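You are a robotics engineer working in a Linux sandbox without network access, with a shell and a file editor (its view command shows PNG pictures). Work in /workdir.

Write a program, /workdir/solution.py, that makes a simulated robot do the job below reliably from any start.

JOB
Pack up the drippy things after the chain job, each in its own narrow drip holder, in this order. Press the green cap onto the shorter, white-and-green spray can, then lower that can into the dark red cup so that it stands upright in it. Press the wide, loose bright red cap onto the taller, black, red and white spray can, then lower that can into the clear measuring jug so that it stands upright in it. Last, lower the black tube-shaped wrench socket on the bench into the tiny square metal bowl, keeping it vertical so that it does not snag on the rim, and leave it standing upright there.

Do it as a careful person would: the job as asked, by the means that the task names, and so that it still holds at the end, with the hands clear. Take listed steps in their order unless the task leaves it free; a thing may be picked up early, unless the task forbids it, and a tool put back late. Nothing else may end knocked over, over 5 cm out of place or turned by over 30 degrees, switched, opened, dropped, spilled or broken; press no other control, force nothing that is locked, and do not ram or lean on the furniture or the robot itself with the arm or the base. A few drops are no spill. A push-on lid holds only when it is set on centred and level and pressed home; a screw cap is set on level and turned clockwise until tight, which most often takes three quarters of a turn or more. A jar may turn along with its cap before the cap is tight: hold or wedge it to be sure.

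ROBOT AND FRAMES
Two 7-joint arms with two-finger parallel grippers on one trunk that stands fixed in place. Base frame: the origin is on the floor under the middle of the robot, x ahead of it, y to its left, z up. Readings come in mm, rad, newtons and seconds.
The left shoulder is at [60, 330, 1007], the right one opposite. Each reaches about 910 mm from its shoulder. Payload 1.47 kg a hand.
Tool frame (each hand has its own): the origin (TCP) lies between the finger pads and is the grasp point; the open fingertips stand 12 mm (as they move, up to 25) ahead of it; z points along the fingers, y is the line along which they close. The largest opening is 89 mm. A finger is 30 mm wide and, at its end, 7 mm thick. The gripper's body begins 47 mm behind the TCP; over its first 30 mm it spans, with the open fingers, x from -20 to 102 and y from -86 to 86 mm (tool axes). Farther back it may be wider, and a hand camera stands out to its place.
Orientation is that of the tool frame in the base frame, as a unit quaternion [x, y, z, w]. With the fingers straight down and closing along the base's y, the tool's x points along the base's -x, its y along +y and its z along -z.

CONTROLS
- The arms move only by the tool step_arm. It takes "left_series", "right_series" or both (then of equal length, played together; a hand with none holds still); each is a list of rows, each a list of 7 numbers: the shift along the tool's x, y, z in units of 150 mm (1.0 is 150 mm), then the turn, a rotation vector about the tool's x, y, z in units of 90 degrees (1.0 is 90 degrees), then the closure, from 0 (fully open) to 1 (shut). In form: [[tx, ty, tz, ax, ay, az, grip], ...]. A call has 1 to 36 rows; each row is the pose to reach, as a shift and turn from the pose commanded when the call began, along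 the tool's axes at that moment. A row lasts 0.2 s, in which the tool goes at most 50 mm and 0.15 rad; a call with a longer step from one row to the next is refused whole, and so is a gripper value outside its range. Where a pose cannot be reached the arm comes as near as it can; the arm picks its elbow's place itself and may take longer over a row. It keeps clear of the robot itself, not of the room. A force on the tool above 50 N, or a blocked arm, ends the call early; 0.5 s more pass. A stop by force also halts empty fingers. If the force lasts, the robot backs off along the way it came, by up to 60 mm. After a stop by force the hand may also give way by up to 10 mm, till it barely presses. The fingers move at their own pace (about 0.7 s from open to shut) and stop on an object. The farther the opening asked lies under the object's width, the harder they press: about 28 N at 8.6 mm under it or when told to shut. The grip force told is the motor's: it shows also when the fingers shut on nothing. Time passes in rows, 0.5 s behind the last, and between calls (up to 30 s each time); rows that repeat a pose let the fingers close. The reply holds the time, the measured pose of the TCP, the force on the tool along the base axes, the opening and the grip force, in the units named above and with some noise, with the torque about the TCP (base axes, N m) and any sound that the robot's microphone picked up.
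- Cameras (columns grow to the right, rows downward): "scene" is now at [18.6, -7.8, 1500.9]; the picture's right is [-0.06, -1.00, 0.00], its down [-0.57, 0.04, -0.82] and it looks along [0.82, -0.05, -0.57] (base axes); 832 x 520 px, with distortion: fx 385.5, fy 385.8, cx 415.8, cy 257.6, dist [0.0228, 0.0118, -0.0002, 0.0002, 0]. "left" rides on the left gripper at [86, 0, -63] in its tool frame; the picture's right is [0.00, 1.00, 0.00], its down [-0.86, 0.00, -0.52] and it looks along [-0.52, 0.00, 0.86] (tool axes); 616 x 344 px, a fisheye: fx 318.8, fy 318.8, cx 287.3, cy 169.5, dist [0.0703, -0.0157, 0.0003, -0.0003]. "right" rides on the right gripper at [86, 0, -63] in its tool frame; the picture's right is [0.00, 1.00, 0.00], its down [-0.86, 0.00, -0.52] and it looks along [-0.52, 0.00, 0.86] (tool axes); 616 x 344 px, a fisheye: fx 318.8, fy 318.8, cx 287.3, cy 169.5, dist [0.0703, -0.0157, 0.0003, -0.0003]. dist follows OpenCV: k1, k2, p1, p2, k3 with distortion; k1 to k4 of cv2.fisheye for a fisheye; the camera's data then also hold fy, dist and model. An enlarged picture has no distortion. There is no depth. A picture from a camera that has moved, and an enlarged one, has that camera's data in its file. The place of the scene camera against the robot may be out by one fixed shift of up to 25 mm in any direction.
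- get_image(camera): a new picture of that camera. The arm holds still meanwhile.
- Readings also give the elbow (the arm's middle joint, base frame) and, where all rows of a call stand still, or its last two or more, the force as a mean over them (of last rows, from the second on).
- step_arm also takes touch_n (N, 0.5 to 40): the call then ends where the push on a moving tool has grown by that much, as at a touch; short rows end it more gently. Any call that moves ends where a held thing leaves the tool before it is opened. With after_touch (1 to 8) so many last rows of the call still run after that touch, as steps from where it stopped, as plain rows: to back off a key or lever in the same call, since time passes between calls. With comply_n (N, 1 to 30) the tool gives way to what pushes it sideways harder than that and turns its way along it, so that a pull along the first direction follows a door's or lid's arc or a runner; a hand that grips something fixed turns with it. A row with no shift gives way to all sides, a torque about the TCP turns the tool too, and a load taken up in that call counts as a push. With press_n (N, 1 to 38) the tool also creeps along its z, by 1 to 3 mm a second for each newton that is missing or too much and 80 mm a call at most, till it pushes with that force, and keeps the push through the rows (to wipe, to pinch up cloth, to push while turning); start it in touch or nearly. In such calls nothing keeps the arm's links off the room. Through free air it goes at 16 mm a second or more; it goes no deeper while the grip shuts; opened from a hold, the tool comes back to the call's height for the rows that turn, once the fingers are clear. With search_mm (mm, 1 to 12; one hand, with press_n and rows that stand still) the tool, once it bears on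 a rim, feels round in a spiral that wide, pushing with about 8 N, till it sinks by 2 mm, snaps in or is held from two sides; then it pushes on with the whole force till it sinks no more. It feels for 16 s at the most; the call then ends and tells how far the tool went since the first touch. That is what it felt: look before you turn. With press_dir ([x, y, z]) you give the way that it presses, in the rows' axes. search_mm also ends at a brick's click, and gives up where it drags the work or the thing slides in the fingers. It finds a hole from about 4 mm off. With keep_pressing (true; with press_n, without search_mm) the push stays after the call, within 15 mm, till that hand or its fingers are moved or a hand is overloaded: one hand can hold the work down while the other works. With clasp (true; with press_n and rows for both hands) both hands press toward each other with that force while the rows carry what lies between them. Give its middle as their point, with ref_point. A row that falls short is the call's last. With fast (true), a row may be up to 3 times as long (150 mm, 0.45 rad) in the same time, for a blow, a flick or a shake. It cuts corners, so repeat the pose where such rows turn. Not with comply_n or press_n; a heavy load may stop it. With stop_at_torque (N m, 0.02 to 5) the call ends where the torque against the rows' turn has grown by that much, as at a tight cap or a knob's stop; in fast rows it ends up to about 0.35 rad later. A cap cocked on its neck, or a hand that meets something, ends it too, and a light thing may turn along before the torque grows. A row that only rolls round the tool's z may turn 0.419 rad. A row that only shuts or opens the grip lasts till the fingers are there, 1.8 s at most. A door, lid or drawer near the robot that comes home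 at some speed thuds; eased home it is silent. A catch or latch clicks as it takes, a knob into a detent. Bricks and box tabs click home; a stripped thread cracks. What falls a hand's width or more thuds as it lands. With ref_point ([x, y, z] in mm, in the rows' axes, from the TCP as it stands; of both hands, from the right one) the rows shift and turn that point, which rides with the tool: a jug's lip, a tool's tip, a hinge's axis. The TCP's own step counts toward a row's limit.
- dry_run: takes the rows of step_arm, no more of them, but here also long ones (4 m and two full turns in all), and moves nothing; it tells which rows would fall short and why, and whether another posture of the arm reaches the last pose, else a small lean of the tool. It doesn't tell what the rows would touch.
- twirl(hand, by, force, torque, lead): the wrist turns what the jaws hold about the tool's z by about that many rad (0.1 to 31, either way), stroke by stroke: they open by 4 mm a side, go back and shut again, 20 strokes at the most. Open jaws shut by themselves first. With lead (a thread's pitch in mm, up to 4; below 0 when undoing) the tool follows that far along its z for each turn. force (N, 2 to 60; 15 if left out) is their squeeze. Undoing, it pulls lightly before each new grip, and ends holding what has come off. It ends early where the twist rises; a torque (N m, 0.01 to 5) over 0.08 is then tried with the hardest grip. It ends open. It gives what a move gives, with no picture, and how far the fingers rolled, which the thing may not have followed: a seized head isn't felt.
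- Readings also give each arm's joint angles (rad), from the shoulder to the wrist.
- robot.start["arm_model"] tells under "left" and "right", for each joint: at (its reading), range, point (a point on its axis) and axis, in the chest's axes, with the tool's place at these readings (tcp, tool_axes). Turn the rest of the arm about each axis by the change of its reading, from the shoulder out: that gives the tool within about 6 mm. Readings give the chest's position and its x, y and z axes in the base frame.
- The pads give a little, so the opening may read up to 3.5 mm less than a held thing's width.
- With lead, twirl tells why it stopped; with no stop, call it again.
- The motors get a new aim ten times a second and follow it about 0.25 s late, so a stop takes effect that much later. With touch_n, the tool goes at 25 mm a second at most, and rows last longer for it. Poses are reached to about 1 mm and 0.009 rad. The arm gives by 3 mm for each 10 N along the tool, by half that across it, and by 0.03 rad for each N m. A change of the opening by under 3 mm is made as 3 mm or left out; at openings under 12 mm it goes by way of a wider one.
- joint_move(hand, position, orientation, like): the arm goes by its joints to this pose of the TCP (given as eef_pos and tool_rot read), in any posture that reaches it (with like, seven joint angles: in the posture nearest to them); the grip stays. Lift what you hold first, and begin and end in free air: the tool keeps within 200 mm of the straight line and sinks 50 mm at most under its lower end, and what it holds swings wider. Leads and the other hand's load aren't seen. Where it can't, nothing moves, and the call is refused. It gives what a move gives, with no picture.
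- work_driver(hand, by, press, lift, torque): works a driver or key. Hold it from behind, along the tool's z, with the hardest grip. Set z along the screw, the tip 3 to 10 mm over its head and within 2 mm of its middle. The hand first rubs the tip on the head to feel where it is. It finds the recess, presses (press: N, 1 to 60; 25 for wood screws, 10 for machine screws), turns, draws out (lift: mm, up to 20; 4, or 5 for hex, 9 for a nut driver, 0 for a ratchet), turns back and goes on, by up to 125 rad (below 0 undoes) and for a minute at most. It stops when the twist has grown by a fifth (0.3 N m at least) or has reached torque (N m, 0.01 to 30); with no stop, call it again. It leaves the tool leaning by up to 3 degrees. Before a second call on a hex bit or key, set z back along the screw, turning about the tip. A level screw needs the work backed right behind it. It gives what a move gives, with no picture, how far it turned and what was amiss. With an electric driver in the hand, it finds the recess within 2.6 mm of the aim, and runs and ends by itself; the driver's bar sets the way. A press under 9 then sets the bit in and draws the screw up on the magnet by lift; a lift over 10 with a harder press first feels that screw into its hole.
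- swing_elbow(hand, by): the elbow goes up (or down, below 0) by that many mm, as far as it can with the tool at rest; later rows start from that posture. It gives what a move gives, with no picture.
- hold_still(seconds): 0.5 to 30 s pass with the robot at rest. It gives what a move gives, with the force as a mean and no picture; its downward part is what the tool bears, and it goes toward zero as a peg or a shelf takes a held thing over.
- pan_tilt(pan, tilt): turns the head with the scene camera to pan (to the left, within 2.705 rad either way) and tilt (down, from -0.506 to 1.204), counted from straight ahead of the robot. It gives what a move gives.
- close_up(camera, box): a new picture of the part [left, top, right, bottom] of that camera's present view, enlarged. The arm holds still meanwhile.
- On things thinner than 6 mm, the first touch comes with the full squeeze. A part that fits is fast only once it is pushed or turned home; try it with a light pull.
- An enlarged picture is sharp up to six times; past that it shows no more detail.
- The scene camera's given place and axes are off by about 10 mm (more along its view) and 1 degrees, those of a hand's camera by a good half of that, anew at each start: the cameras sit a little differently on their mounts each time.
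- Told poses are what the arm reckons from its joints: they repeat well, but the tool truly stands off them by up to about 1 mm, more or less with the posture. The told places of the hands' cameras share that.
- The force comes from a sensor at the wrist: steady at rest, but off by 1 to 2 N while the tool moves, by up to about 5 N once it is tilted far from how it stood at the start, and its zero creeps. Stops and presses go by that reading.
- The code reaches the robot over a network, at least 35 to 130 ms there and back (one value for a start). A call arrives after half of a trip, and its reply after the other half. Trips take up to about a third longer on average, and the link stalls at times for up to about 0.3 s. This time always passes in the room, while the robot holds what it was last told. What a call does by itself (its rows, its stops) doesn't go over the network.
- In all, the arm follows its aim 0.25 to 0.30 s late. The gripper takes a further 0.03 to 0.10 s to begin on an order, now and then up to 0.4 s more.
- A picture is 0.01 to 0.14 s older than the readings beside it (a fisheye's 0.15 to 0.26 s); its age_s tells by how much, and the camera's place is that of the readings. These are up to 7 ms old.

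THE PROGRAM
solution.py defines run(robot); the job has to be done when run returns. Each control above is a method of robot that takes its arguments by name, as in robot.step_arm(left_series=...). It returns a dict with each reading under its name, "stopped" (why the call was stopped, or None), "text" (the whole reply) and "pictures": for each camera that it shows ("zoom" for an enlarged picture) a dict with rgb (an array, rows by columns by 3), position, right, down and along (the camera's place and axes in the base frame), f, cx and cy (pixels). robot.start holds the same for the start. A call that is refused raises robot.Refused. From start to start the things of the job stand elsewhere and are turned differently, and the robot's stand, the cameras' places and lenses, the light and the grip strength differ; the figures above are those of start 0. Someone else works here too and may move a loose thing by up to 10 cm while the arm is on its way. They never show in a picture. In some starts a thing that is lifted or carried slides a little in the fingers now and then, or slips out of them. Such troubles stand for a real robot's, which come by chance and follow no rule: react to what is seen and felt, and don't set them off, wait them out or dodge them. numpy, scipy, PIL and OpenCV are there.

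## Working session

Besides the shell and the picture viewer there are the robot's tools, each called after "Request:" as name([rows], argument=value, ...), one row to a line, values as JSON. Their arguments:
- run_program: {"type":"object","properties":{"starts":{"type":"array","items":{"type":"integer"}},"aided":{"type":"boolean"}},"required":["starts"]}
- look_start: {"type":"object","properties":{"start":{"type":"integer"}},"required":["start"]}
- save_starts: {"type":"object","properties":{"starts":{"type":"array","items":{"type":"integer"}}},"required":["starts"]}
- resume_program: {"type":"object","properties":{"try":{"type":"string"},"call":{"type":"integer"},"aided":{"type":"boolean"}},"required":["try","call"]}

Start 0 reads:
clock: 0.0
left_eef_pos: [363.5, 145.4, 1258.3]
left_tool_rot: [0.0, 1.0, 0.0, 0.001]
left_ft_force: [0.0, 0.0, 0.0]
left_moment: [0.0, 0.0, 0.0]
left_finger_gap: 88.8
left_grasp_force: 0.1
left_joint angles: [0.803, -0.215, -0.199, 1.395, -0.047, 1.955, -2.548]
left_elbow: [59.1, 346.0, 1304.2]
right_eef_pos: [331.1, -208.0, 1271.5]
right_tool_rot: [0.0, 1.0, 0.0, -0.001]
right_ft_force: [0.0, 0.0, 0.0]
right_moment: [0.0, 0.0, 0.0]
right_finger_gap: 88.8
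right_grasp_force: 0.1
right_joint angles: [1.454, -0.49, -0.572, 1.463, -0.297, 2.082, -2.354]
right_elbow: [76.9, -432.1, 1286.0]
chest position: [0.0, 0.2, 1006.9]
chest axes: [[1.0, 0.0, 0.0], [0.0, 1.0, 0.0], [0.0, 0.0, 1.0]]
head pan, tilt: [-0.065, 0.611]
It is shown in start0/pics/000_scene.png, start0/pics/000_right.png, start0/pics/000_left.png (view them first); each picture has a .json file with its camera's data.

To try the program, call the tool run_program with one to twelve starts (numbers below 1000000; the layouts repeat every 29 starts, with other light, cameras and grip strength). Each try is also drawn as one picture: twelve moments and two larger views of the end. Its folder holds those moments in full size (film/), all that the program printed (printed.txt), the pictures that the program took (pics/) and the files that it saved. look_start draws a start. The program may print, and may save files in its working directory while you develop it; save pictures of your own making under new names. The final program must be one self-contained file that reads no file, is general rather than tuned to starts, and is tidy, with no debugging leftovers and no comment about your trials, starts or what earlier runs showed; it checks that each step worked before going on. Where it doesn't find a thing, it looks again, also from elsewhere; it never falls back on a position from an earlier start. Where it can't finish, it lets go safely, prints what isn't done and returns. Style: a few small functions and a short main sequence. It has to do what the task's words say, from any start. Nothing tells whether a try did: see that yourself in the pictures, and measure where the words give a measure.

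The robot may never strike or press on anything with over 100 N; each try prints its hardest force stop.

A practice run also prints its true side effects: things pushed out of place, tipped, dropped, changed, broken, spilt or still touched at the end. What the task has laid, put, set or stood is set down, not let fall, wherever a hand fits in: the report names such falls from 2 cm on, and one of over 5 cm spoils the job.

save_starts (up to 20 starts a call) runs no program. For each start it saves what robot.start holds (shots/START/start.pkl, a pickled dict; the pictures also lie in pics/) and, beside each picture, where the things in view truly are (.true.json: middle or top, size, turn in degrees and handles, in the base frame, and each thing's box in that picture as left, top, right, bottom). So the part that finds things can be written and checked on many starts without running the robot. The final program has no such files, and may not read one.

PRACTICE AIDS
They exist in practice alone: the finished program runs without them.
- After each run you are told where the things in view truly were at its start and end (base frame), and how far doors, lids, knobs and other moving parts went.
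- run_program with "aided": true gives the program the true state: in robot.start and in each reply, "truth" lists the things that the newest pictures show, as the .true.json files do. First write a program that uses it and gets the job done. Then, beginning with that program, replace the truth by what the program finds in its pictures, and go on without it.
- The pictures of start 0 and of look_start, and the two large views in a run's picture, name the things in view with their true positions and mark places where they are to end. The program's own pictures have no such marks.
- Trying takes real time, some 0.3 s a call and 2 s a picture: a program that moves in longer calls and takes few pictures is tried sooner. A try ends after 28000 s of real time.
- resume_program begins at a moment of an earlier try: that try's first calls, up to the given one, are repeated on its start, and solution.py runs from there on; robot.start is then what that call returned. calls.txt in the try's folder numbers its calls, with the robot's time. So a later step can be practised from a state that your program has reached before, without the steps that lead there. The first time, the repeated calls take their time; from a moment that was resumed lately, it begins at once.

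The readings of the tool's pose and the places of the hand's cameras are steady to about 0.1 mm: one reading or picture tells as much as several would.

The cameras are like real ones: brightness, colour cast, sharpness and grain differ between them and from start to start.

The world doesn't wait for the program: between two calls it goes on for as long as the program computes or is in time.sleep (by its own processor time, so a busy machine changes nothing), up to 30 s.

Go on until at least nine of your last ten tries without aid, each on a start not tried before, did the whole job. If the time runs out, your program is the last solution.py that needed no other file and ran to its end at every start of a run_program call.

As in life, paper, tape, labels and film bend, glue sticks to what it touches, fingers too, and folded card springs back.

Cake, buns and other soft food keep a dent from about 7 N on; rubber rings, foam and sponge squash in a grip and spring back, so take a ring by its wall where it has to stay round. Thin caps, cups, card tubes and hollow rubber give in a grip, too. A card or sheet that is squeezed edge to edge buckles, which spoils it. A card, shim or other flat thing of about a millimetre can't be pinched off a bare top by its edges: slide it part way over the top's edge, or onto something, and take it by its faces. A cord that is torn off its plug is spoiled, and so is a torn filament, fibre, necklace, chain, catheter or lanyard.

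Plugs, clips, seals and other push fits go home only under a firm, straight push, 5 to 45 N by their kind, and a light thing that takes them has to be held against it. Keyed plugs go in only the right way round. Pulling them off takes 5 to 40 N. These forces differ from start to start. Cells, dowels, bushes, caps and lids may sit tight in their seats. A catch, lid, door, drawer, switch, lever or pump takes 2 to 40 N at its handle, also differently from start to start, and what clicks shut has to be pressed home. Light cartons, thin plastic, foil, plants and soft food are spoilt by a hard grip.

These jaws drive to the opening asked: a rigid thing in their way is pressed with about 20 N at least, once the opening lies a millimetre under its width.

```bash
cd /workdir; ls -laR . | head -50; cat start0/pics/*.json; nproc; free -g; python3 -c "import cv2, scipy, numpy; print(cv2.__version__, scipy.__version__, numpy.__version__)"; pip list 2>/dev/null
```

```text
.:
total 16
drwxr-xr-x  4 agent agent 4096 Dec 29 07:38 .
drwxr-xr-x 22 root  root  4096 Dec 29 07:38 ..
drwxr-xr-x  2 agent agent 4096 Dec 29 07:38 pics
drwxr-xr-x  3 agent agent 4096 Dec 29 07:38 start0

./pics:
total 8
drwxr-xr-x 2 agent agent 4096 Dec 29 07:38 .
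drwxr-xr-x 4 agent agent 4096 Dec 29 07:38 ..

./start0:
total 12
drwxr-xr-x 3 agent agent 4096 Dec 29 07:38 .
drwxr-xr-x 4 agent agent 4096 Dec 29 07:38 ..
drwxr-xr-x 2 agent agent 4096 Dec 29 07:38 pics

./start0/pics:
total 1160
drwxr-xr-x 2 agent agent   4096 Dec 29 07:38 .
drwxr-xr-x 3 agent agent   4096 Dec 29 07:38 ..
-rw-r--r-- 1 agent agent    271 Jan  1  1970 000_left.json
-rw-r--r-- 1 agent agent 271640 Jan  1  1970 000_left.png
-rw-r--r-- 1 agent agent    269 Jan  1  1970 000_right.json
-rw-r--r-- 1 agent agent 336668 Jan  1  1970 000_right.png
-rw-r--r-- 1 agent agent    272 Jan  1  1970 000_scene.json
-rw-r--r-- 1 agent agent 552630 Jan  1  1970 000_scene.png
{"position": [277.0, 145.5, 1321.2], "right": [-0.0004, 1.0, 0.0011], "down": [0.8558, -0.0002, 0.5174], "along": [0.5174, 0.0011, -0.8558], "f": 318.8, "cx": 287.3, "cy": 169.5, "fy": 318.8, "dist": [0.0703, -0.0157, 0.0003, -0.0003], "model": "fisheye", "age_s": 0.183}{"position": [245.0, -207.7, 1335.3], "right": [-0.0, 1.0, 0.0003], "down": [0.8573, -0.0001, 0.5149], "along": [0.5149, 0.0002, -0.8573], "f": 318.8, "cx": 287.3, "cy": 169.5, "fy": 318.8, "dist": [0.0703, -0.0157, 0.0003, -0.0003], "model": "fisheye", "age_s": 0.189}{"position": [18.6, -7.8, 1500.9], "right": [-0.0645, -0.9979, 0.0], "down": [-0.5723, 0.037, -0.8192], "along": [0.8175, -0.0529, -0.5735], "f": 385.5, "cx": 415.8, "cy": 257.6, "fy": 385.8, "dist": [0.0228, 0.0118, -0.0002, 0.0002, 0], "model": "radial", "age_s": 0.046}2
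               total        used        free      shared  buff/cache   available
Mem:               3           0           3           0           0           3
Swap:              0           0           0
4.12.0 1.16.1 2.3.5
```

View /workdir/start0/pics/000_scene.png

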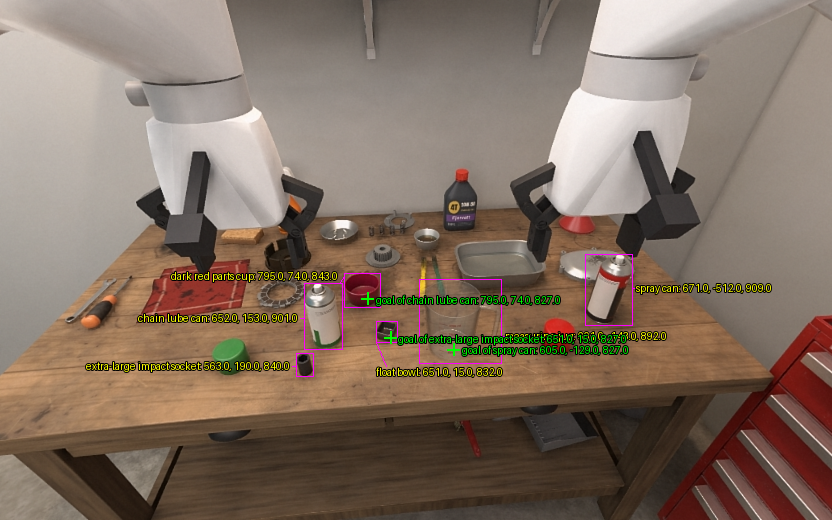

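View /workdir/start0/pics/000_right.png

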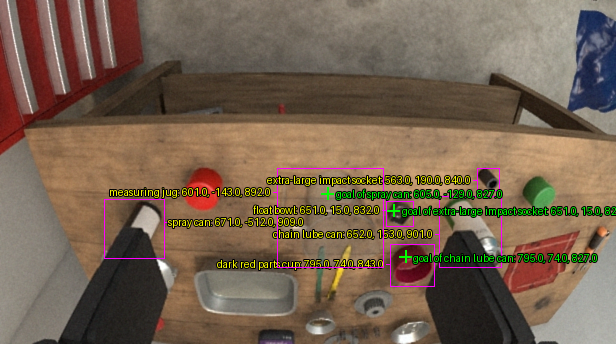

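View /workdir/start0/pics/000_left.png

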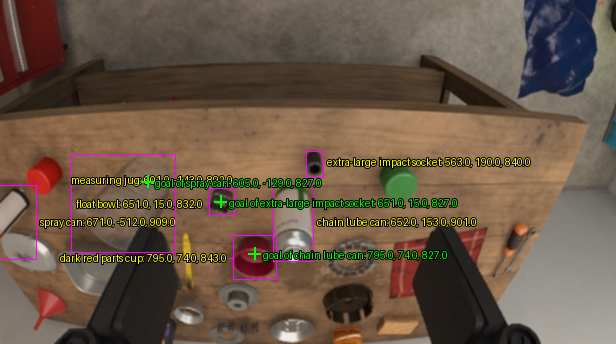

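Request:
save_starts(starts=[0,1,2,3,4,5,6,7,8,9,10,11,12,13,14,15,16,17,18,19])

```text
shots/0: start.pkl, pics/000_scene.true.json, pics/000_right.true.json, pics/000_left.true.json
shots/1: start.pkl, pics/000_scene.true.json, pics/000_right.true.json, pics/000_left.true.json
shots/2: start.pkl, pics/000_scene.true.json, pics/000_right.true.json, pics/000_left.true.json
shots/3: start.pkl, pics/000_scene.true.json, pics/000_right.true.json, pics/000_left.true.json
shots/4: start.pkl, pics/000_scene.true.json, pics/000_right.true.json, pics/000_left.true.json
shots/5: start.pkl, pics/000_scene.true.json, pics/000_right.true.json, pics/000_left.true.json
shots/6: start.pkl, pics/000_scene.true.json, pics/000_right.true.json, pics/000_left.true.json
shots/7: start.pkl, pics/000_scene.true.json, pics/000_right.true.json, pics/000_left.true.json
shots/8: start.pkl, pics/000_scene.true.json, pics/000_right.true.json, pics/000_left.true.json
shots/9: start.pkl, pics/000_scene.true.json, pics/000_right.true.json, pics/000_left.true.json
shots/10: start.pkl, pics/000_scene.true.json, pics/000_right.true.json, pics/000_left.true.json
shots/11: start.pkl, pics/000_scene.true.json, pics/000_right.true.json, pics/000_left.true.json
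shots/12: start.pkl, pics/000_scene.true.json, pics/000_right.true.json, pics/000_left.true.json
shots/13: start.pkl, pics/000_scene.true.json, pics/000_right.true.json, pics/000_left.true.json
shots/14: start.pkl, pics/000_scene.true.json, pics/000_right.true.json, pics/000_left.true.json
shots/15: start.pkl, pics/000_scene.true.json, pics/000_right.true.json, pics/000_left.true.json
shots/16: start.pkl, pics/000_scene.true.json, pics/000_right.true.json, pics/000_left.true.json
shots/17: start.pkl, pics/000_scene.true.json, pics/000_right.true.json, pics/000_left.true.json
shots/18: start.pkl, pics/000_scene.true.json, pics/000_right.true.json, pics/000_left.true.json
shots/19: start.pkl, pics/000_scene.true.json, pics/000_right.true.json, pics/000_left.true.json
```

```bash
cd /workdir; ls -R shots/0; cat shots/0/pics/000_scene.true.json; echo; python3 -c "
import pickle
d=pickle.load(open('shots/0/start.pkl','rb'))
for k,v in d.items():
    if k=='pictures':
        for c,p in v.items(): print(c,{a:(b if a!='rgb' else b.shape) for a,b in p.items()})
    else: print(k,repr(v))
"
```

```text
shots/0:
pics
start.pkl

shots/0/pics:
000_left.json
000_left.png
000_left.true.json
000_right.json
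000_right.png
000_right.true.json
000_scene.json
000_scene.png
000_scene.true.json
{"time_s": 0.0, "things": [{"name": "chain lube can", "centre": [652.0, 153.0, 901.0], "size": [66.0, 66.0, 162.0], "yaw": 60.0, "tilt": 0, "foot_top_z": [820.0, 981.0], "box": [304, 283, 342, 349]}, {"name": "dark red parts cup", "centre": [795.0, 74.0, 843.0], "size": [92.0, 88.0, 45.0], "yaw": -77.0, "tilt": 0, "foot_top_z": [820.0, 865.0], "box": [344, 273, 380, 307]}, {"name": "spray can", "centre": [671.0, -512.0, 909.0], "size": [66.0, 66.0, 179.0], "yaw": -25.0, "tilt": 0, "foot_top_z": [820.0, 999.0], "box": [585, 254, 632, 325]}, {"name": "measuring jug", "centre": [601.0, -143.0, 892.0], "size": [173.0, 120.0, 145.0], "yaw": -105.0, "tilt": 0, "foot_top_z": [820.0, 965.0], "handles": [[580.0, -221.0, 900.0]], "box": [419, 279, 501, 363]}, {"name": "extra-large impact socket", "centre": [563.0, 190.0, 840.0], "size": [28.0, 28.0, 40.0], "yaw": -53.0, "tilt": 0, "foot_top_z": [820.0, 860.0], "box": [296, 353, 313, 376]}, {"name": "float bowl", "centre": [651.0, 15.0, 832.0], "size": [42.0, 40.0, 24.0], "yaw": 157.0, "tilt": 0, "foot_top_z": [820.0, 844.0], "box": [376, 321, 397, 342]}]}
stopped None
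text 'clock: 0.0\nleft_eef_pos: [363.5, 145.4, 1258.3]\nleft_tool_rot: [0.0, 1.0, 0.0, 0.001]\nleft_ft_force: [0.0, 0.0, 0.0]\nleft_moment: [0.0, 0.0, 0.0]\nleft_finger_gap: 88.8\nleft_grasp_force: 0.1\nleft_joint angles: [0.803, -0.215, -0.199, 1.395, -0.047, 1.955, -2.548]\nleft_elbow: [59.1, 346.0, 1304.2]\nright_eef_pos: [331.1, -208.0, 1271.5]\nright_tool_rot: [0.0, 1.0, 0.0, -0.001]\nright_ft_force: [0.0, 0.0, 0.0]\nright_moment: [0.0, 0.0, 0.0]\nright_finger_gap: 88.8\nright_grasp_force: 0.1\nright_joint angles: [1.454, -0.49, -0.572, 1.463, -0.297, 2.082, -2.354]\nright_elbow: [76.9, -432.1, 1286.0]\nchest position: [0.0, 0.2, 1006.9]\nchest axes: [[1.0, 0.0, 0.0], [0.0, 1.0, 0.0], [0.0, 0.0, 1.0]]\nhead pan, tilt: [-0.065, 0.611]'
clock 0.0
left_eef_pos [363.5, 145.4, 1258.3]
left_tool_rot [0.0, 1.0, 0.0, 0.001]
left_ft_force [0.0, 0.0, 0.0]
left_moment [0.0, 0.0, 0.0]
left_finger_gap 88.8
left_grasp_force 0.1
left_joint angles [0.803, -0.215, -0.199, 1.395, -0.047, 1.955, -2.548]
left_elbow [59.1, 346.0, 1304.2]
right_eef_pos [331.1, -208.0, 1271.5]
right_tool_rot [0.0, 1.0, 0.0, -0.001]
right_ft_force [0.0, 0.0, 0.0]
right_moment [0.0, 0.0, 0.0]
right_finger_gap 88.8
right_grasp_force 0.1
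right_joint angles [1.454, -0.49, -0.572, 1.463, -0.297, 2.082, -2.354]
right_elbow [76.9, -432.1, 1286.0]
chest position [0.0, 0.2, 1006.9]
chest axes [[1.0, 0.0, 0.0], [0.0, 1.0, 0.0], [0.0, 0.0, 1.0]]
head pan, tilt [-0.065, 0.611]
scene {'position': array([  18.6,   -7.8, 1500.9]), 'right': array([-0.0645, -0.9979,  0.    ]), 'down': array([-0.5723,  0.037 , -0.8192]), 'along': array([ 0.8175, -0.0529, -0.5735]), 'f': 385.5, 'cx': 415.8, 'cy': 257.6, 'fy': 385.8, 'dist': array([ 0.0228,  0.0118, -0.0002,  0.0002,  0.    ]), 'model': 'radial', 'age_s': 0.046, 'rgb': (520, 832, 3)}
right {'position': array([ 245. , -207.7, 1335.3]), 'right': array([-0.e+00,  1.e+00,  3.e-04]), 'down': array([ 8.573e-01, -1.000e-04,  5.149e-01]), 'along': array([ 5.149e-01,  2.000e-04, -8.573e-01]), 'f': 318.8, 'cx': 287.3, 'cy': 169.5, 'fy': 318.8, 'dist': array([ 0.0703, -0.0157,  0.0003, -0.0003]), 'model': 'fisheye', 'age_s': 0.189, 'rgb': (344, 616, 3)}
left {'position': array([ 277. ,  145.5, 1321.2]), 'right': array([-4.0e-04,  1.0e+00,  1.1e-03]), 'down': array([ 8.558e-01, -2.000e-04,  5.174e-01]), 'along': array([ 0.5174,  0.0011, -0.8558]), 'f': 318.8, 'cx': 287.3, 'cy': 169.5, 'fy': 318.8, 'dist': array([ 0.0703, -0.0157,  0.0003, -0.0003]), 'model': 'fisheye', 'age_s': 0.183, 'rgb': (344, 616, 3)}
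arm_model {'left': {'at': [0.80355, -0.21468, -0.19827, 1.39522, -0.04643, 1.95529, -2.54853], 'range': [[-3.05433, 3.05433], [-2.02458, 2.05949], [-3.05433, 3.05433], [-0.05236, 3.15905], [-3.05433, 3.05433], [-1.65806, 3.10669], [-3.05433, 3.05433]], 'point': [[60.0, 330.0, 0.0], [60.0, 330.0, 0.0], [16.7, 374.9, 286.3], [59.0, 345.9, 297.2], [300.0, 187.9, 497.9], [300.0, 187.9, 497.9], [363.2, 145.4, 401.0]], 'axis': [[0.0, 0.0, -1.0], [0.7199, 0.6941, 0.0], [0.1479, -0.1534, -0.977], [0.5722, 0.8191, -0.042], [-0.7684, 0.5175, -0.3764], [0.5583, 0.8297, 0.001], [-0.0018, 0.0, 1.0]], 'slides': [False, False, False, False, False, False, False], 'tcp': [363.5, 145.4, 251.2], 'tool_axes': [[-1.0, -0.0007, -0.0018], [-0.0007, 1.0, 0.0], [0.0018, 0.0, -1.0]]}, 'right': {'at': [1.45334, -0.49079, -0.57282, 1.46259, -0.29671, 2.08288, -2.35462], 'range': [[-3.05433, 3.05433], [-2.02458, 2.05949], [-3.05433, 3.05433], [-0.05236, 3.15905], [-3.05433, 3.05433], [-1.65806, 3.10669], [-3.05433, 3.05433]], 'point': [[60.0, -330.0, 0.0], [60.0, -330.0, 0.0], [43.8, -467.1, 258.4], [76.6, -431.8, 279.2], [277.9, -261.8, 511.3], [277.9, -261.8, 511.3], [331.4, -208.0, 414.2]], 'axis': [[0.0, 0.0, 1.0], [-0.9931, 0.1171, 0.0], [-0.0552, -0.468, 0.882], [-0.7786, 0.5731, 0.2554], [0.6154, 0.6182, 0.489], [-0.7088, 0.7054, 0.0004], [-0.0011, -0.0006, -1.0]], 'slides': [False, False, False, False, False, False, False], 'tcp': [331.3, -208.1, 264.4], 'tool_axes': [[-1.0, -0.0008, 0.0011], [-0.0008, 1.0, -0.0006], [-0.0011, -0.0006, -1.0]]}}
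```

Request:
save_starts(starts=[20,21,22,23,24,25,26,27,28])

```text
shots/20: start.pkl, pics/000_scene.true.json, pics/000_right.true.json, pics/000_left.true.json
shots/21: start.pkl, pics/000_scene.true.json, pics/000_right.true.json, pics/000_left.true.json
shots/22: start.pkl, pics/000_scene.true.json, pics/000_right.true.json, pics/000_left.true.json
shots/23: start.pkl, pics/000_scene.true.json, pics/000_right.true.json, pics/000_left.true.json
shots/24: start.pkl, pics/000_scene.true.json, pics/000_right.true.json, pics/000_left.true.json
shots/25: start.pkl, pics/000_scene.true.json, pics/000_right.true.json, pics/000_left.true.json
shots/26: start.pkl, pics/000_scene.true.json, pics/000_right.true.json, pics/000_left.true.json
shots/27: start.pkl, pics/000_scene.true.json, pics/000_right.true.json, pics/000_left.true.json
shots/28: start.pkl, pics/000_scene.true.json, pics/000_right.true.json, pics/000_left.true.json
```

```bash
cd /workdir; cat > tab.py <<'E'
import json,pickle
for s in range(29):
    T={}
    for c in ['scene','left','right']:
        for t in json.load(open(f'shots/{s}/pics/000_{c}.true.json'))['things']:
            T.setdefault(t['name'],t)
    d=pickle.load(open(f'shots/{s}/start.pkl','rb'))
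    print(s,d['left_eef_pos'],d['right_eef_pos'],d['head pan, tilt'],d['chest position'],d['pictures']['scene']['position'],d['pictures']['scene']['f'],d['pictures']['left']['f'])
    for n,t in T.items(): print('   ',n,t['centre'],t['size'],t['yaw'],t['foot_top_z'],t.get('handles',''))
E
python3 tab.py
```

```text
0 [363.5, 145.4, 1258.3] [331.1, -208.0, 1271.5] [-0.065, 0.611] [0.0, 0.2, 1006.9] [  18.6   -7.8 1500.9] 385.5 318.8
    chain lube can [652.0, 153.0, 901.0] [66.0, 66.0, 162.0] 60.0 [820.0, 981.0] 
    dark red parts cup [795.0, 74.0, 843.0] [92.0, 88.0, 45.0] -77.0 [820.0, 865.0] 
    spray can [671.0, -512.0, 909.0] [66.0, 66.0, 179.0] -25.0 [820.0, 999.0] 
    measuring jug [601.0, -143.0, 892.0] [173.0, 120.0, 145.0] -105.0 [820.0, 965.0] [[580.0, -221.0, 900.0]]
    extra-large impact socket [563.0, 190.0, 840.0] [28.0, 28.0, 40.0] -53.0 [820.0, 860.0] 
    float bowl [651.0, 15.0, 832.0] [42.0, 40.0, 24.0] 157.0 [820.0, 844.0] 
1 [368.6, 132.7, 1243.4] [299.2, -113.2, 1261.4] [-0.03, 0.826] [0.0, 0.0, 1006.8] [   4.6   -3.2 1476.4] 396.8 318.8
    chain lube can [528.0, 186.0, 901.0] [66.0, 66.0, 162.0] 47.0 [820.0, 981.0] 
    dark red parts cup [790.0, 124.0, 843.0] [92.0, 88.0, 45.0] 39.0 [820.0, 865.0] 
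    spray can [601.0, -278.0, 909.0] [66.0, 66.0, 179.0] 154.0 [820.0, 999.0] 
    measuring jug [634.0, -129.0, 892.0] [173.0, 120.0, 145.0] -21.0 [820.0, 965.0] [[709.0, -158.0, 900.0]]
    extra-large impact socket [632.0, 246.0, 840.0] [28.0, 28.0, 40.0] 60.0 [820.0, 860.0] 
    float bowl [681.0, 25.0, 832.0] [42.0, 40.0, 24.0] -115.0 [820.0, 844.0] 
2 [304.0, 101.1, 1262.0] [350.7, -173.6, 1176.5] [-0.075, 0.913] [-0.1, -0.1, 1007.0] [  -2.9   -7.4 1467.4] 333.0 318.8
    chain lube can [678.0, 142.0, 901.0] [66.0, 66.0, 162.0] 93.0 [820.0, 981.0] 
    dark red parts cup [838.0, 90.0, 843.0] [92.0, 88.0, 45.0] 134.0 [820.0, 865.0] 
    spray can [639.0, -520.0, 909.0] [66.0, 66.0, 179.0] 51.0 [820.0, 999.0] 
    measuring jug [567.0, -153.0, 892.0] [173.0, 120.0, 145.0] -20.0 [820.0, 965.0] [[642.0, -181.0, 900.0]]
    extra-large impact socket [502.0, 112.0, 840.0] [28.0, 28.0, 40.0] 66.0 [820.0, 860.0] 
    float bowl [695.0, 59.0, 832.0] [42.0, 40.0, 24.0] -31.0 [820.0, 844.0] 
    lid [590.0, -370.0, 846.0] [66.0, 66.0, 51.0] 0.0 [820.0, 871.0] 
3 [356.2, 163.8, 1211.6] [294.2, -126.9, 1271.1] [0.136, 0.663] [-0.1, 0.1, 1007.0] [  14.8   16.1 1494.5] 329.9 318.8
    chain lube can [669.0, 206.0, 901.0] [66.0, 66.0, 162.0] -76.0 [820.0, 981.0] 
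    dark red parts cup [882.0, 78.0, 843.0] [92.0, 88.0, 45.0] 148.0 [820.0, 865.0] 
    spray can [594.0, -176.0, 909.0] [66.0, 66.0, 179.0] -139.0 [820.0, 999.0] 
    measuring jug [662.0, 68.0, 892.0] [173.0, 120.0, 145.0] -9.0 [820.0, 965.0] [[742.0, 56.0, 900.0]]
    extra-large impact socket [586.0, -37.0, 840.0] [28.0, 28.0, 40.0] 94.0 [820.0, 860.0] 
    float bowl [748.0, -195.0, 832.0] [42.0, 40.0, 24.0] -11.0 [820.0, 844.0] 
4 [352.5, 172.2, 1206.6] [295.5, -123.1, 1263.2] [0.166, 0.892] [0.0, 0.1, 1007.0] [  -2.1   16.7 1469.5] 327.2 318.8
    chain lube can [502.0, 111.0, 901.0] [66.0, 66.0, 162.0] 133.0 [820.0, 981.0] 
    dark red parts cup [841.0, 133.0, 843.0] [92.0, 88.0, 45.0] 94.0 [820.0, 865.0] 
    spray can [543.0, -230.0, 909.0] [66.0, 66.0, 179.0] 0.0 [820.0, 999.0] 
    measuring jug [672.0, -154.0, 892.0] [173.0, 120.0, 145.0] 88.0 [820.0, 965.0] [[674.0, -74.0, 900.0]]
    extra-large impact socket [665.0, 208.0, 840.0] [28.0, 28.0, 40.0] 108.0 [820.0, 860.0] 
    float bowl [525.0, -142.0, 832.0] [42.0, 40.0, 24.0] -112.0 [820.0, 844.0] 
5 [361.7, 149.2, 1253.6] [354.1, -167.7, 1218.5] [-0.082, 0.798] [0.1, 0.1, 1006.9] [   6.4   -8.8 1479.4] 373.9 318.8
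    chain lube can [649.0, 153.0, 901.0] [66.0, 66.0, 162.0] -177.0 [820.0, 981.0] 
    dark red parts cup [688.0, 43.0, 843.0] [92.0, 88.0, 45.0] 101.0 [820.0, 865.0] 
    spray can [643.0, -524.0, 909.0] [66.0, 66.0, 179.0] -127.0 [820.0, 999.0] 
    measuring jug [574.0, -123.0, 892.0] [173.0, 120.0, 145.0] -90.0 [820.0, 965.0] [[574.0, -203.0, 900.0]]
    extra-large impact socket [574.0, 152.0, 840.0] [28.0, 28.0, 40.0] -63.0 [820.0, 860.0] 
    float bowl [620.0, 230.0, 832.0] [42.0, 40.0, 24.0] 132.0 [820.0, 844.0] 
6 [334.7, 203.2, 1246.8] [364.3, -143.0, 1196.5] [-0.063, 0.909] [0.2, 0.0, 1007.0] [  -2.6   -6.2 1467.7] 346.2 318.8
    chain lube can [701.0, 431.0, 901.0] [66.0, 66.0, 162.0] 57.0 [820.0, 981.0] 
    dark red parts cup [694.0, 109.0, 843.0] [92.0, 88.0, 45.0] -63.0 [820.0, 865.0] 
    spray can [676.0, -478.0, 909.0] [66.0, 66.0, 179.0] 20.0 [820.0, 999.0] 
    measuring jug [608.0, -119.0, 892.0] [173.0, 120.0, 145.0] 137.0 [820.0, 965.0] [[549.0, -64.0, 900.0]]
    extra-large impact socket [664.0, 353.0, 840.0] [28.0, 28.0, 40.0] -158.0 [820.0, 860.0] 
    float bowl [577.0, 137.0, 832.0] [42.0, 40.0, 24.0] 56.0 [820.0, 844.0] 
7 [350.1, 175.6, 1179.4] [307.4, -90.4, 1271.0] [-0.049, 0.658] [0.3, 0.1, 1007.0] [  16.1   -5.8 1495.3] 342.8 318.8
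    chain lube can [580.0, 201.0, 901.0] [66.0, 66.0, 162.0] 146.0 [820.0, 981.0] 
    dark red parts cup [872.0, 112.0, 843.0] [92.0, 88.0, 45.0] -82.0 [820.0, 865.0] 
    spray can [622.0, -210.0, 909.0] [66.0, 66.0, 179.0] -122.0 [820.0, 999.0] 
    measuring jug [704.0, -45.0, 892.0] [173.0, 120.0, 145.0] 0.0 [820.0, 965.0] [[784.0, -45.0, 900.0]]
    extra-large impact socket [560.0, 391.0, 840.0] [28.0, 28.0, 40.0] 64.0 [820.0, 860.0] 
    float bowl [563.0, 81.0, 832.0] [42.0, 40.0, 24.0] -77.0 [820.0, 844.0] 
8 [350.2, 606.2, 1212.9] [346.1, -183.2, 1206.5] [0.059, 0.939] [-0.1, 0.1, 1007.0] [  -5.3    5.8 1464.7] 367.8 318.8
    chain lube can [674.0, 208.0, 901.0] [66.0, 66.0, 162.0] -46.0 [820.0, 981.0] 
    dark red parts cup [722.0, 41.0, 843.0] [92.0, 88.0, 45.0] 109.0 [820.0, 865.0] 
    spray can [682.0, -266.0, 909.0] [66.0, 66.0, 179.0] 176.0 [820.0, 999.0] 
    measuring jug [547.0, -146.0, 892.0] [173.0, 120.0, 145.0] 99.0 [820.0, 965.0] [[534.0, -66.0, 900.0]]
    extra-large impact socket [587.0, 258.0, 840.0] [28.0, 28.0, 40.0] 118.0 [820.0, 860.0] 
    float bowl [582.0, 66.0, 832.0] [42.0, 40.0, 24.0] 126.0 [820.0, 844.0] 
9 [357.9, 159.4, 1230.7] [357.7, -158.4, 1254.0] [-0.253, 0.689] [0.1, 0.1, 1006.9] [  10.6  -29.1 1491.5] 321.4 318.8
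    chain lube can [630.0, 215.0, 901.0] [66.0, 66.0, 162.0] -79.0 [820.0, 981.0] 
    dark red parts cup [769.0, 90.0, 843.0] [92.0, 88.0, 45.0] 176.0 [820.0, 865.0] 
    spray can [558.0, -502.0, 909.0] [66.0, 66.0, 179.0] -134.0 [820.0, 999.0] 
    measuring jug [587.0, -155.0, 892.0] [173.0, 120.0, 145.0] 162.0 [820.0, 965.0] [[511.0, -130.0, 900.0]]
    extra-large impact socket [508.0, 323.0, 840.0] [28.0, 28.0, 40.0] 12.0 [820.0, 860.0] 
    float bowl [646.0, 1.0, 832.0] [42.0, 40.0, 24.0] -93.0 [820.0, 844.0] 
10 [298.8, 115.6, 1258.2] [357.1, -160.7, 1211.5] [0.01, 0.731] [-0.0, -0.1, 1007.1] [1.1400e+01 1.3000e+00 1.4866e+03] 409.7 318.8
    chain lube can [498.0, 413.0, 901.0] [66.0, 66.0, 162.0] 1.0 [820.0, 981.0] 
    dark red parts cup [607.0, 154.0, 843.0] [92.0, 88.0, 45.0] -171.0 [820.0, 865.0] 
    spray can [565.0, -456.0, 909.0] [66.0, 66.0, 179.0] 147.0 [820.0, 999.0] 
    measuring jug [623.0, -94.0, 892.0] [173.0, 120.0, 145.0] -83.0 [820.0, 965.0] [[632.0, -173.0, 900.0]]
    extra-large impact socket [520.0, -13.0, 840.0] [28.0, 28.0, 40.0] -153.0 [820.0, 860.0] 
    float bowl [516.0, 256.0, 832.0] [42.0, 40.0, 24.0] -50.0 [820.0, 844.0] 
11 [379.0, 99.5, 1182.4] [318.2, -228.2, 1257.7] [-0.049, 1.014] [0.1, -0.0, 1007.1] [ -12.2   -4.4 1457.7] 311.2 318.8
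    chain lube can [589.0, 165.0, 901.0] [66.0, 66.0, 162.0] -99.0 [820.0, 981.0] 
    dark red parts cup [601.0, 10.0, 843.0] [92.0, 88.0, 45.0] 176.0 [820.0, 865.0] 
    spray can [520.0, -521.0, 909.0] [66.0, 66.0, 179.0] -10.0 [820.0, 999.0] 
    measuring jug [540.0, -192.0, 892.0] [173.0, 120.0, 145.0] -110.0 [820.0, 965.0] [[512.0, -267.0, 900.0]]
    extra-large impact socket [618.0, 299.0, 840.0] [28.0, 28.0, 40.0] -159.0 [820.0, 860.0] 
    float bowl [457.0, -44.0, 832.0] [42.0, 40.0, 24.0] -94.0 [820.0, 844.0] 
    lid [550.0, 300.0, 843.0] [66.0, 66.0, 46.0] 0.0 [820.0, 865.0] 
12 [298.3, 117.9, 1258.4] [367.7, -136.3, 1198.7] [-0.08, 0.908] [-0.0, -0.1, 1007.0] [  -2.5   -7.9 1467.9] 425.4 318.8
    chain lube can [535.0, 277.0, 901.0] [66.0, 66.0, 162.0] 2.0 [820.0, 981.0] 
    dark red parts cup [672.0, 98.0, 843.0] [92.0, 88.0, 45.0] -25.0 [820.0, 865.0] 
    spray can [599.0, -440.0, 909.0] [66.0, 66.0, 179.0] -73.0 [820.0, 999.0] 
    measuring jug [586.0, -86.0, 892.0] [173.0, 120.0, 145.0] -2.0 [820.0, 965.0] [[666.0, -88.0, 900.0]]
    extra-large impact socket [573.0, 192.0, 840.0] [28.0, 28.0, 40.0] 152.0 [820.0, 860.0] 
    float bowl [493.0, 126.0, 832.0] [42.0, 40.0, 24.0] 72.0 [820.0, 844.0] 
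13 [297.8, 117.4, 1278.5] [357.4, -160.3, 1198.9] [0.147, 0.951] [-0.1, 0.0, 1007.1] [  -7.1   14.  1463.6] 364.5 318.8
    chain lube can [589.0, 438.0, 901.0] [66.0, 66.0, 162.0] 7.0 [820.0, 981.0] 
    dark red parts cup [781.0, 109.0, 843.0] [92.0, 88.0, 45.0] 8.0 [820.0, 865.0] 
    spray can [697.0, -422.0, 909.0] [66.0, 66.0, 179.0] -2.0 [820.0, 999.0] 
    measuring jug [555.0, -101.0, 892.0] [173.0, 120.0, 145.0] -12.0 [820.0, 965.0] [[634.0, -117.0, 900.0]]
    extra-large impact socket [791.0, 23.0, 840.0] [28.0, 28.0, 40.0] 69.0 [820.0, 860.0] 
    float bowl [523.0, 155.0, 832.0] [42.0, 40.0, 24.0] 95.0 [820.0, 844.0] 
14 [368.9, 131.7, 1250.9] [342.3, -190.5, 1233.8] [0.052, 0.969] [-0.1, 0.0, 1007.2] [  -7.8    5.  1462. ] 319.9 318.8
    chain lube can [637.0, 202.0, 901.0] [66.0, 66.0, 162.0] -46.0 [820.0, 981.0] 
    dark red parts cup [809.0, 11.0, 843.0] [92.0, 88.0, 45.0] -7.0 [820.0, 865.0] 
    spray can [725.0, -323.0, 909.0] [66.0, 66.0, 179.0] -131.0 [820.0, 999.0] 
    measuring jug [552.0, -241.0, 892.0] [173.0, 120.0, 145.0] 93.0 [820.0, 965.0] [[548.0, -161.0, 900.0]]
    extra-large impact socket [485.0, 95.0, 840.0] [28.0, 28.0, 40.0] 14.0 [820.0, 860.0] 
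    float bowl [526.0, 32.0, 832.0] [42.0, 40.0, 24.0] -44.0 [820.0, 844.0] 
15 [359.8, 154.2, 1182.7] [372.9, -118.6, 1191.8] [0.136, 0.663] [0.0, -0.1, 1007.1] [  14.8   16.1 1494.7] 377.4 318.8
    chain lube can [502.0, 258.0, 901.0] [66.0, 66.0, 162.0] 54.0 [820.0, 981.0] 
    dark red parts cup [784.0, 11.0, 843.0] [92.0, 88.0, 45.0] -91.0 [820.0, 865.0] 
    spray can [720.0, -232.0, 909.0] [66.0, 66.0, 179.0] 38.0 [820.0, 999.0] 
    measuring jug [586.0, -229.0, 892.0] [173.0, 120.0, 145.0] 95.0 [820.0, 965.0] [[578.0, -149.0, 900.0]]
    extra-large impact socket [553.0, 109.0, 840.0] [28.0, 28.0, 40.0] 12.0 [820.0, 860.0] 
    float bowl [648.0, 143.0, 832.0] [42.0, 40.0, 24.0] 82.0 [820.0, 844.0] 
16 [368.8, 131.4, 1199.8] [304.4, -97.1, 1248.4] [-0.171, 0.913] [-0.0, 0.1, 1007.0] [  -4.   -16.9 1467.4] 409.3 318.8
    chain lube can [530.0, 232.0, 901.0] [66.0, 66.0, 162.0] -127.0 [820.0, 981.0] 
    dark red parts cup [812.0, 97.0, 843.0] [92.0, 88.0, 45.0] -149.0 [820.0, 865.0] 
    spray can [674.0, -277.0, 909.0] [66.0, 66.0, 179.0] -91.0 [820.0, 999.0] 
    measuring jug [636.0, 10.0, 892.0] [173.0, 120.0, 145.0] 84.0 [820.0, 965.0] [[645.0, 89.0, 900.0]]
    extra-large impact socket [657.0, 147.0, 840.0] [28.0, 28.0, 40.0] 9.0 [820.0, 860.0] 
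    float bowl [526.0, -164.0, 832.0] [42.0, 40.0, 24.0] -143.0 [820.0, 844.0] 
17 [325.2, 630.8, 1178.5] [370.2, -129.8, 1222.4] [0.178, 0.789] [0.2, -0.1, 1007.1] [   5.7   19.4 1480.3] 394.1 318.8
    chain lube can [683.0, 305.0, 901.0] [66.0, 66.0, 162.0] -33.0 [820.0, 981.0] 
    dark red parts cup [801.0, 143.0, 843.0] [92.0, 88.0, 45.0] -144.0 [820.0, 865.0] 
    spray can [697.0, -207.0, 909.0] [66.0, 66.0, 179.0] 80.0 [820.0, 999.0] 
    measuring jug [637.0, -53.0, 892.0] [173.0, 120.0, 145.0] 170.0 [820.0, 965.0] [[557.0, -39.0, 900.0]]
    extra-large impact socket [594.0, 234.0, 840.0] [28.0, 28.0, 40.0] -47.0 [820.0, 860.0] 
    float bowl [620.0, 65.0, 832.0] [42.0, 40.0, 24.0] -76.0 [820.0, 844.0] 
18 [274.5, 165.8, 1285.8] [383.3, -79.3, 1221.0] [-0.093, 0.747] [-0.1, -0.0, 1007.0] [  10.   -10.4 1484.9] 335.0 318.8
    chain lube can [506.0, 320.0, 901.0] [66.0, 66.0, 162.0] -148.0 [820.0, 981.0] 
    dark red parts cup [841.0, 176.0, 843.0] [92.0, 88.0, 45.0] -166.0 [820.0, 865.0] 
    spray can [633.0, -168.0, 909.0] [66.0, 66.0, 179.0] 169.0 [820.0, 999.0] 
    measuring jug [543.0, 10.0, 892.0] [173.0, 120.0, 145.0] -115.0 [820.0, 965.0] [[510.0, -63.0, 900.0]]
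    extra-large impact socket [572.0, 179.0, 840.0] [28.0, 28.0, 40.0] -108.0 [820.0, 860.0] 
    float bowl [722.0, 117.0, 832.0] [42.0, 40.0, 24.0] -125.0 [820.0, 844.0] 
19 [352.7, 603.0, 1194.7] [360.3, -154.7, 1201.0] [-0.216, 0.696] [0.0, 0.1, 1006.9] [  11.2  -25.  1490.8] 327.4 318.8
    chain lube can [678.0, 245.0, 901.0] [66.0, 66.0, 162.0] 59.0 [820.0, 981.0] 
    dark red parts cup [882.0, 118.0, 843.0] [92.0, 88.0, 45.0] -95.0 [820.0, 865.0] 
    spray can [546.0, -288.0, 909.0] [66.0, 66.0, 179.0] -174.0 [820.0, 999.0] 
    measuring jug [686.0, -191.0, 892.0] [173.0, 120.0, 145.0] -4.0 [820.0, 965.0] [[766.0, -196.0, 900.0]]
    extra-large impact socket [765.0, 30.0, 840.0] [28.0, 28.0, 40.0] -96.0 [820.0, 860.0] 
    float bowl [545.0, 165.0, 832.0] [42.0, 40.0, 24.0] -127.0 [820.0, 844.0] 
20 [368.8, 133.3, 1229.6] [361.8, -149.9, 1226.8] [0.051, 0.963] [-0.0, 0.1, 1006.9] [  -7.3    4.8 1462.4] 363.5 318.8
    chain lube can [678.0, 426.0, 901.0] [66.0, 66.0, 162.0] 90.0 [820.0, 981.0] 
    dark red parts cup [679.0, 245.0, 843.0] [92.0, 88.0, 45.0] 104.0 [820.0, 865.0] 
    spray can [635.0, -472.0, 909.0] [66.0, 66.0, 179.0] 162.0 [820.0, 999.0] 
    measuring jug [599.0, -194.0, 892.0] [173.0, 120.0, 145.0] -105.0 [820.0, 965.0] [[579.0, -272.0, 900.0]]
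    extra-large impact socket [782.0, 3.0, 840.0] [28.0, 28.0, 40.0] -6.0 [820.0, 860.0] 
    float bowl [548.0, 199.0, 832.0] [42.0, 40.0, 24.0] -14.0 [820.0, 844.0] 
21 [350.6, 172.9, 1197.5] [304.9, -98.7, 1281.1] [0.113, 0.696] [-0.0, -0.2, 1006.9] [  13.1   13.  1490.7] 383.2 318.8
    chain lube can [573.0, 150.0, 901.0] [66.0, 66.0, 162.0] 35.0 [820.0, 981.0] 
    dark red parts cup [888.0, 76.0, 843.0] [92.0, 88.0, 45.0] -167.0 [820.0, 865.0] 
    spray can [606.0, -235.0, 909.0] [66.0, 66.0, 179.0] 117.0 [820.0, 999.0] 
    measuring jug [704.0, -95.0, 892.0] [173.0, 120.0, 145.0] 0.0 [820.0, 965.0] [[784.0, -95.0, 900.0]]
    extra-large impact socket [796.0, 51.0, 840.0] [28.0, 28.0, 40.0] 161.0 [820.0, 860.0] 
    float bowl [693.0, 256.0, 832.0] [42.0, 40.0, 24.0] 82.0 [820.0, 844.0] 
22 [303.8, 101.1, 1273.2] [348.7, -177.8, 1194.6] [-0.129, 0.764] [0.2, -0.0, 1007.1] [   8.3  -14.3 1483. ] 390.4 318.8
    chain lube can [611.0, 383.0, 901.0] [66.0, 66.0, 162.0] 173.0 [820.0, 981.0] 
    dark red parts cup [882.0, 85.0, 843.0] [92.0, 88.0, 45.0] 177.0 [820.0, 865.0] 
    spray can [649.0, -529.0, 909.0] [66.0, 66.0, 179.0] -21.0 [820.0, 999.0] 
    measuring jug [566.0, -176.0, 892.0] [173.0, 120.0, 145.0] -105.0 [820.0, 965.0] [[546.0, -254.0, 900.0]]
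    extra-large impact socket [720.0, -27.0, 840.0] [28.0, 28.0, 40.0] 78.0 [820.0, 860.0] 
    float bowl [650.0, 81.0, 832.0] [42.0, 40.0, 24.0] 87.0 [820.0, 844.0] 
23 [354.2, 166.2, 1265.6] [359.8, -155.1, 1182.9] [0.08, 0.848] [-0.1, 0.1, 1007.1] [   2.6    8.3 1474.1] 330.0 318.8
    chain lube can [467.0, 218.0, 901.0] [66.0, 66.0, 162.0] 97.0 [820.0, 981.0] 
    dark red parts cup [757.0, 70.0, 843.0] [92.0, 88.0, 45.0] 159.0 [820.0, 865.0] 
    spray can [646.0, -396.0, 909.0] [66.0, 66.0, 179.0] 104.0 [820.0, 999.0] 
    measuring jug [591.0, -159.0, 892.0] [173.0, 120.0, 145.0] 83.0 [820.0, 965.0] [[601.0, -80.0, 900.0]]
    extra-large impact socket [481.0, 129.0, 840.0] [28.0, 28.0, 40.0] -93.0 [820.0, 860.0] 
    float bowl [618.0, 58.0, 832.0] [42.0, 40.0, 24.0] 94.0 [820.0, 844.0] 
    lid [540.0, -370.0, 846.0] [66.0, 66.0, 51.0] 0.0 [820.0, 871.0] 
24 [355.8, 163.9, 1259.8] [343.1, -189.1, 1200.0] [-0.003, 0.908] [-0.2, 0.0, 1007.1] [-2.2000e+00 -3.0000e-01  1.4679e+03] 329.1 318.8
    chain lube can [540.0, 247.0, 901.0] [66.0, 66.0, 162.0] -131.0 [820.0, 981.0] 
    dark red parts cup [683.0, 110.0, 843.0] [92.0, 88.0, 45.0] 177.0 [820.0, 865.0] 
    spray can [514.0, -497.0, 909.0] [66.0, 66.0, 179.0] 107.0 [820.0, 999.0] 
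    measuring jug [584.0, -168.0, 892.0] [173.0, 120.0, 145.0] -9.0 [820.0, 965.0] [[664.0, -180.0, 900.0]]
    extra-large impact socket [662.0, 368.0, 840.0] [28.0, 28.0, 40.0] 154.0 [820.0, 860.0] 
    float bowl [448.0, -27.0, 832.0] [42.0, 40.0, 24.0] 158.0 [820.0, 844.0] 
    lid [540.0, -370.0, 846.0] [66.0, 66.0, 51.0] 0.0 [820.0, 871.0] 
25 [309.3, 83.5, 1245.5] [329.3, -211.6, 1262.1] [-0.086, 0.616] [-0.0, -0.0, 1006.9] [  18.1  -10.2 1500.3] 349.3 318.8
    chain lube can [651.0, 62.0, 901.0] [66.0, 66.0, 162.0] -92.0 [820.0, 981.0] 
    dark red parts cup [781.0, -31.0, 843.0] [92.0, 88.0, 45.0] 68.0 [820.0, 865.0] 
    spray can [646.0, -443.0, 909.0] [66.0, 66.0, 179.0] 91.0 [820.0, 999.0] 
    measuring jug [563.0, -183.0, 892.0] [173.0, 120.0, 145.0] -131.0 [820.0, 965.0] [[511.0, -244.0, 900.0]]
    extra-large impact socket [541.0, 154.0, 840.0] [28.0, 28.0, 40.0] 169.0 [820.0, 860.0] 
    float bowl [616.0, 158.0, 832.0] [42.0, 40.0, 24.0] -58.0 [820.0, 844.0] 
26 [303.6, 648.0, 1203.7] [313.5, -66.1, 1284.0] [0.159, 0.754] [-0.0, -0.0, 1006.9] [   8.5   17.7 1484.2] 323.7 318.8
    chain lube can [682.0, 237.0, 901.0] [66.0, 66.0, 162.0] -143.0 [820.0, 981.0] 
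    dark red parts cup [706.0, 112.0, 843.0] [92.0, 88.0, 45.0] -178.0 [820.0, 865.0] 
    spray can [512.0, -165.0, 909.0] [66.0, 66.0, 179.0] 106.0 [820.0, 999.0] 
    measuring jug [558.0, 17.0, 892.0] [173.0, 120.0, 145.0] -92.0 [820.0, 965.0] [[555.0, -63.0, 900.0]]
    extra-large impact socket [491.0, 322.0, 840.0] [28.0, 28.0, 40.0] -122.0 [820.0, 860.0] 
    float bowl [594.0, 307.0, 832.0] [42.0, 40.0, 24.0] -108.0 [820.0, 844.0] 
27 [357.6, 159.4, 1196.3] [367.5, -136.2, 1202.3] [0.065, 0.916] [-0.3, 0.0, 1006.8] [  -3.3    6.4 1467. ] 327.4 318.8
    chain lube can [559.0, 186.0, 901.0] [66.0, 66.0, 162.0] 1.0 [820.0, 981.0] 
    dark red parts cup [830.0, 72.0, 843.0] [92.0, 88.0, 45.0] -15.0 [820.0, 865.0] 
    spray can [723.0, -204.0, 909.0] [66.0, 66.0, 179.0] 50.0 [820.0, 999.0] 
    measuring jug [532.0, -132.0, 892.0] [173.0, 120.0, 145.0] -114.0 [820.0, 965.0] [[500.0, -206.0, 900.0]]
    extra-large impact socket [666.0, 71.0, 840.0] [28.0, 28.0, 40.0] 153.0 [820.0, 860.0] 
    float bowl [669.0, 159.0, 832.0] [42.0, 40.0, 24.0] -112.0 [820.0, 844.0] 
28 [313.9, 62.5, 1256.4] [313.5, -234.6, 1211.6] [-0.091, 0.689] [0.1, -0.2, 1006.9] [  13.8  -10.5 1491.6] 362.0 318.8
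    chain lube can [744.0, 87.0, 901.0] [66.0, 66.0, 162.0] -152.0 [820.0, 981.0] 
    dark red parts cup [733.0, -43.0, 843.0] [92.0, 88.0, 45.0] -75.0 [820.0, 865.0] 
    spray can [662.0, -447.0, 909.0] [66.0, 66.0, 179.0] -176.0 [820.0, 999.0] 
    measuring jug [505.0, -226.0, 892.0] [173.0, 120.0, 145.0] 59.0 [820.0, 965.0] [[547.0, -157.0, 900.0]]
    extra-large impact socket [583.0, -67.0, 840.0] [28.0, 28.0, 40.0] 103.0 [820.0, 860.0] 
    float bowl [495.0, 128.0, 832.0] [42.0, 40.0, 24.0] 62.0 [820.0, 844.0] 
```

```bash
cd /workdir; mkdir -p my; python3 -c "
import cv2,numpy as np
for k in range(5):
    ims=[cv2.imread(f'shots/{s}/pics/000_scene.png') for s in range(k*6,min(29,k*6+6))]
    while len(ims)<6: ims.append(ims[0]*0)
    cv2.imwrite(f'my/m{k}.png',np.vstack([np.hstack(ims[i:i+2]) for i in (0,2,4)]))
"
```

```text
(no output)
```

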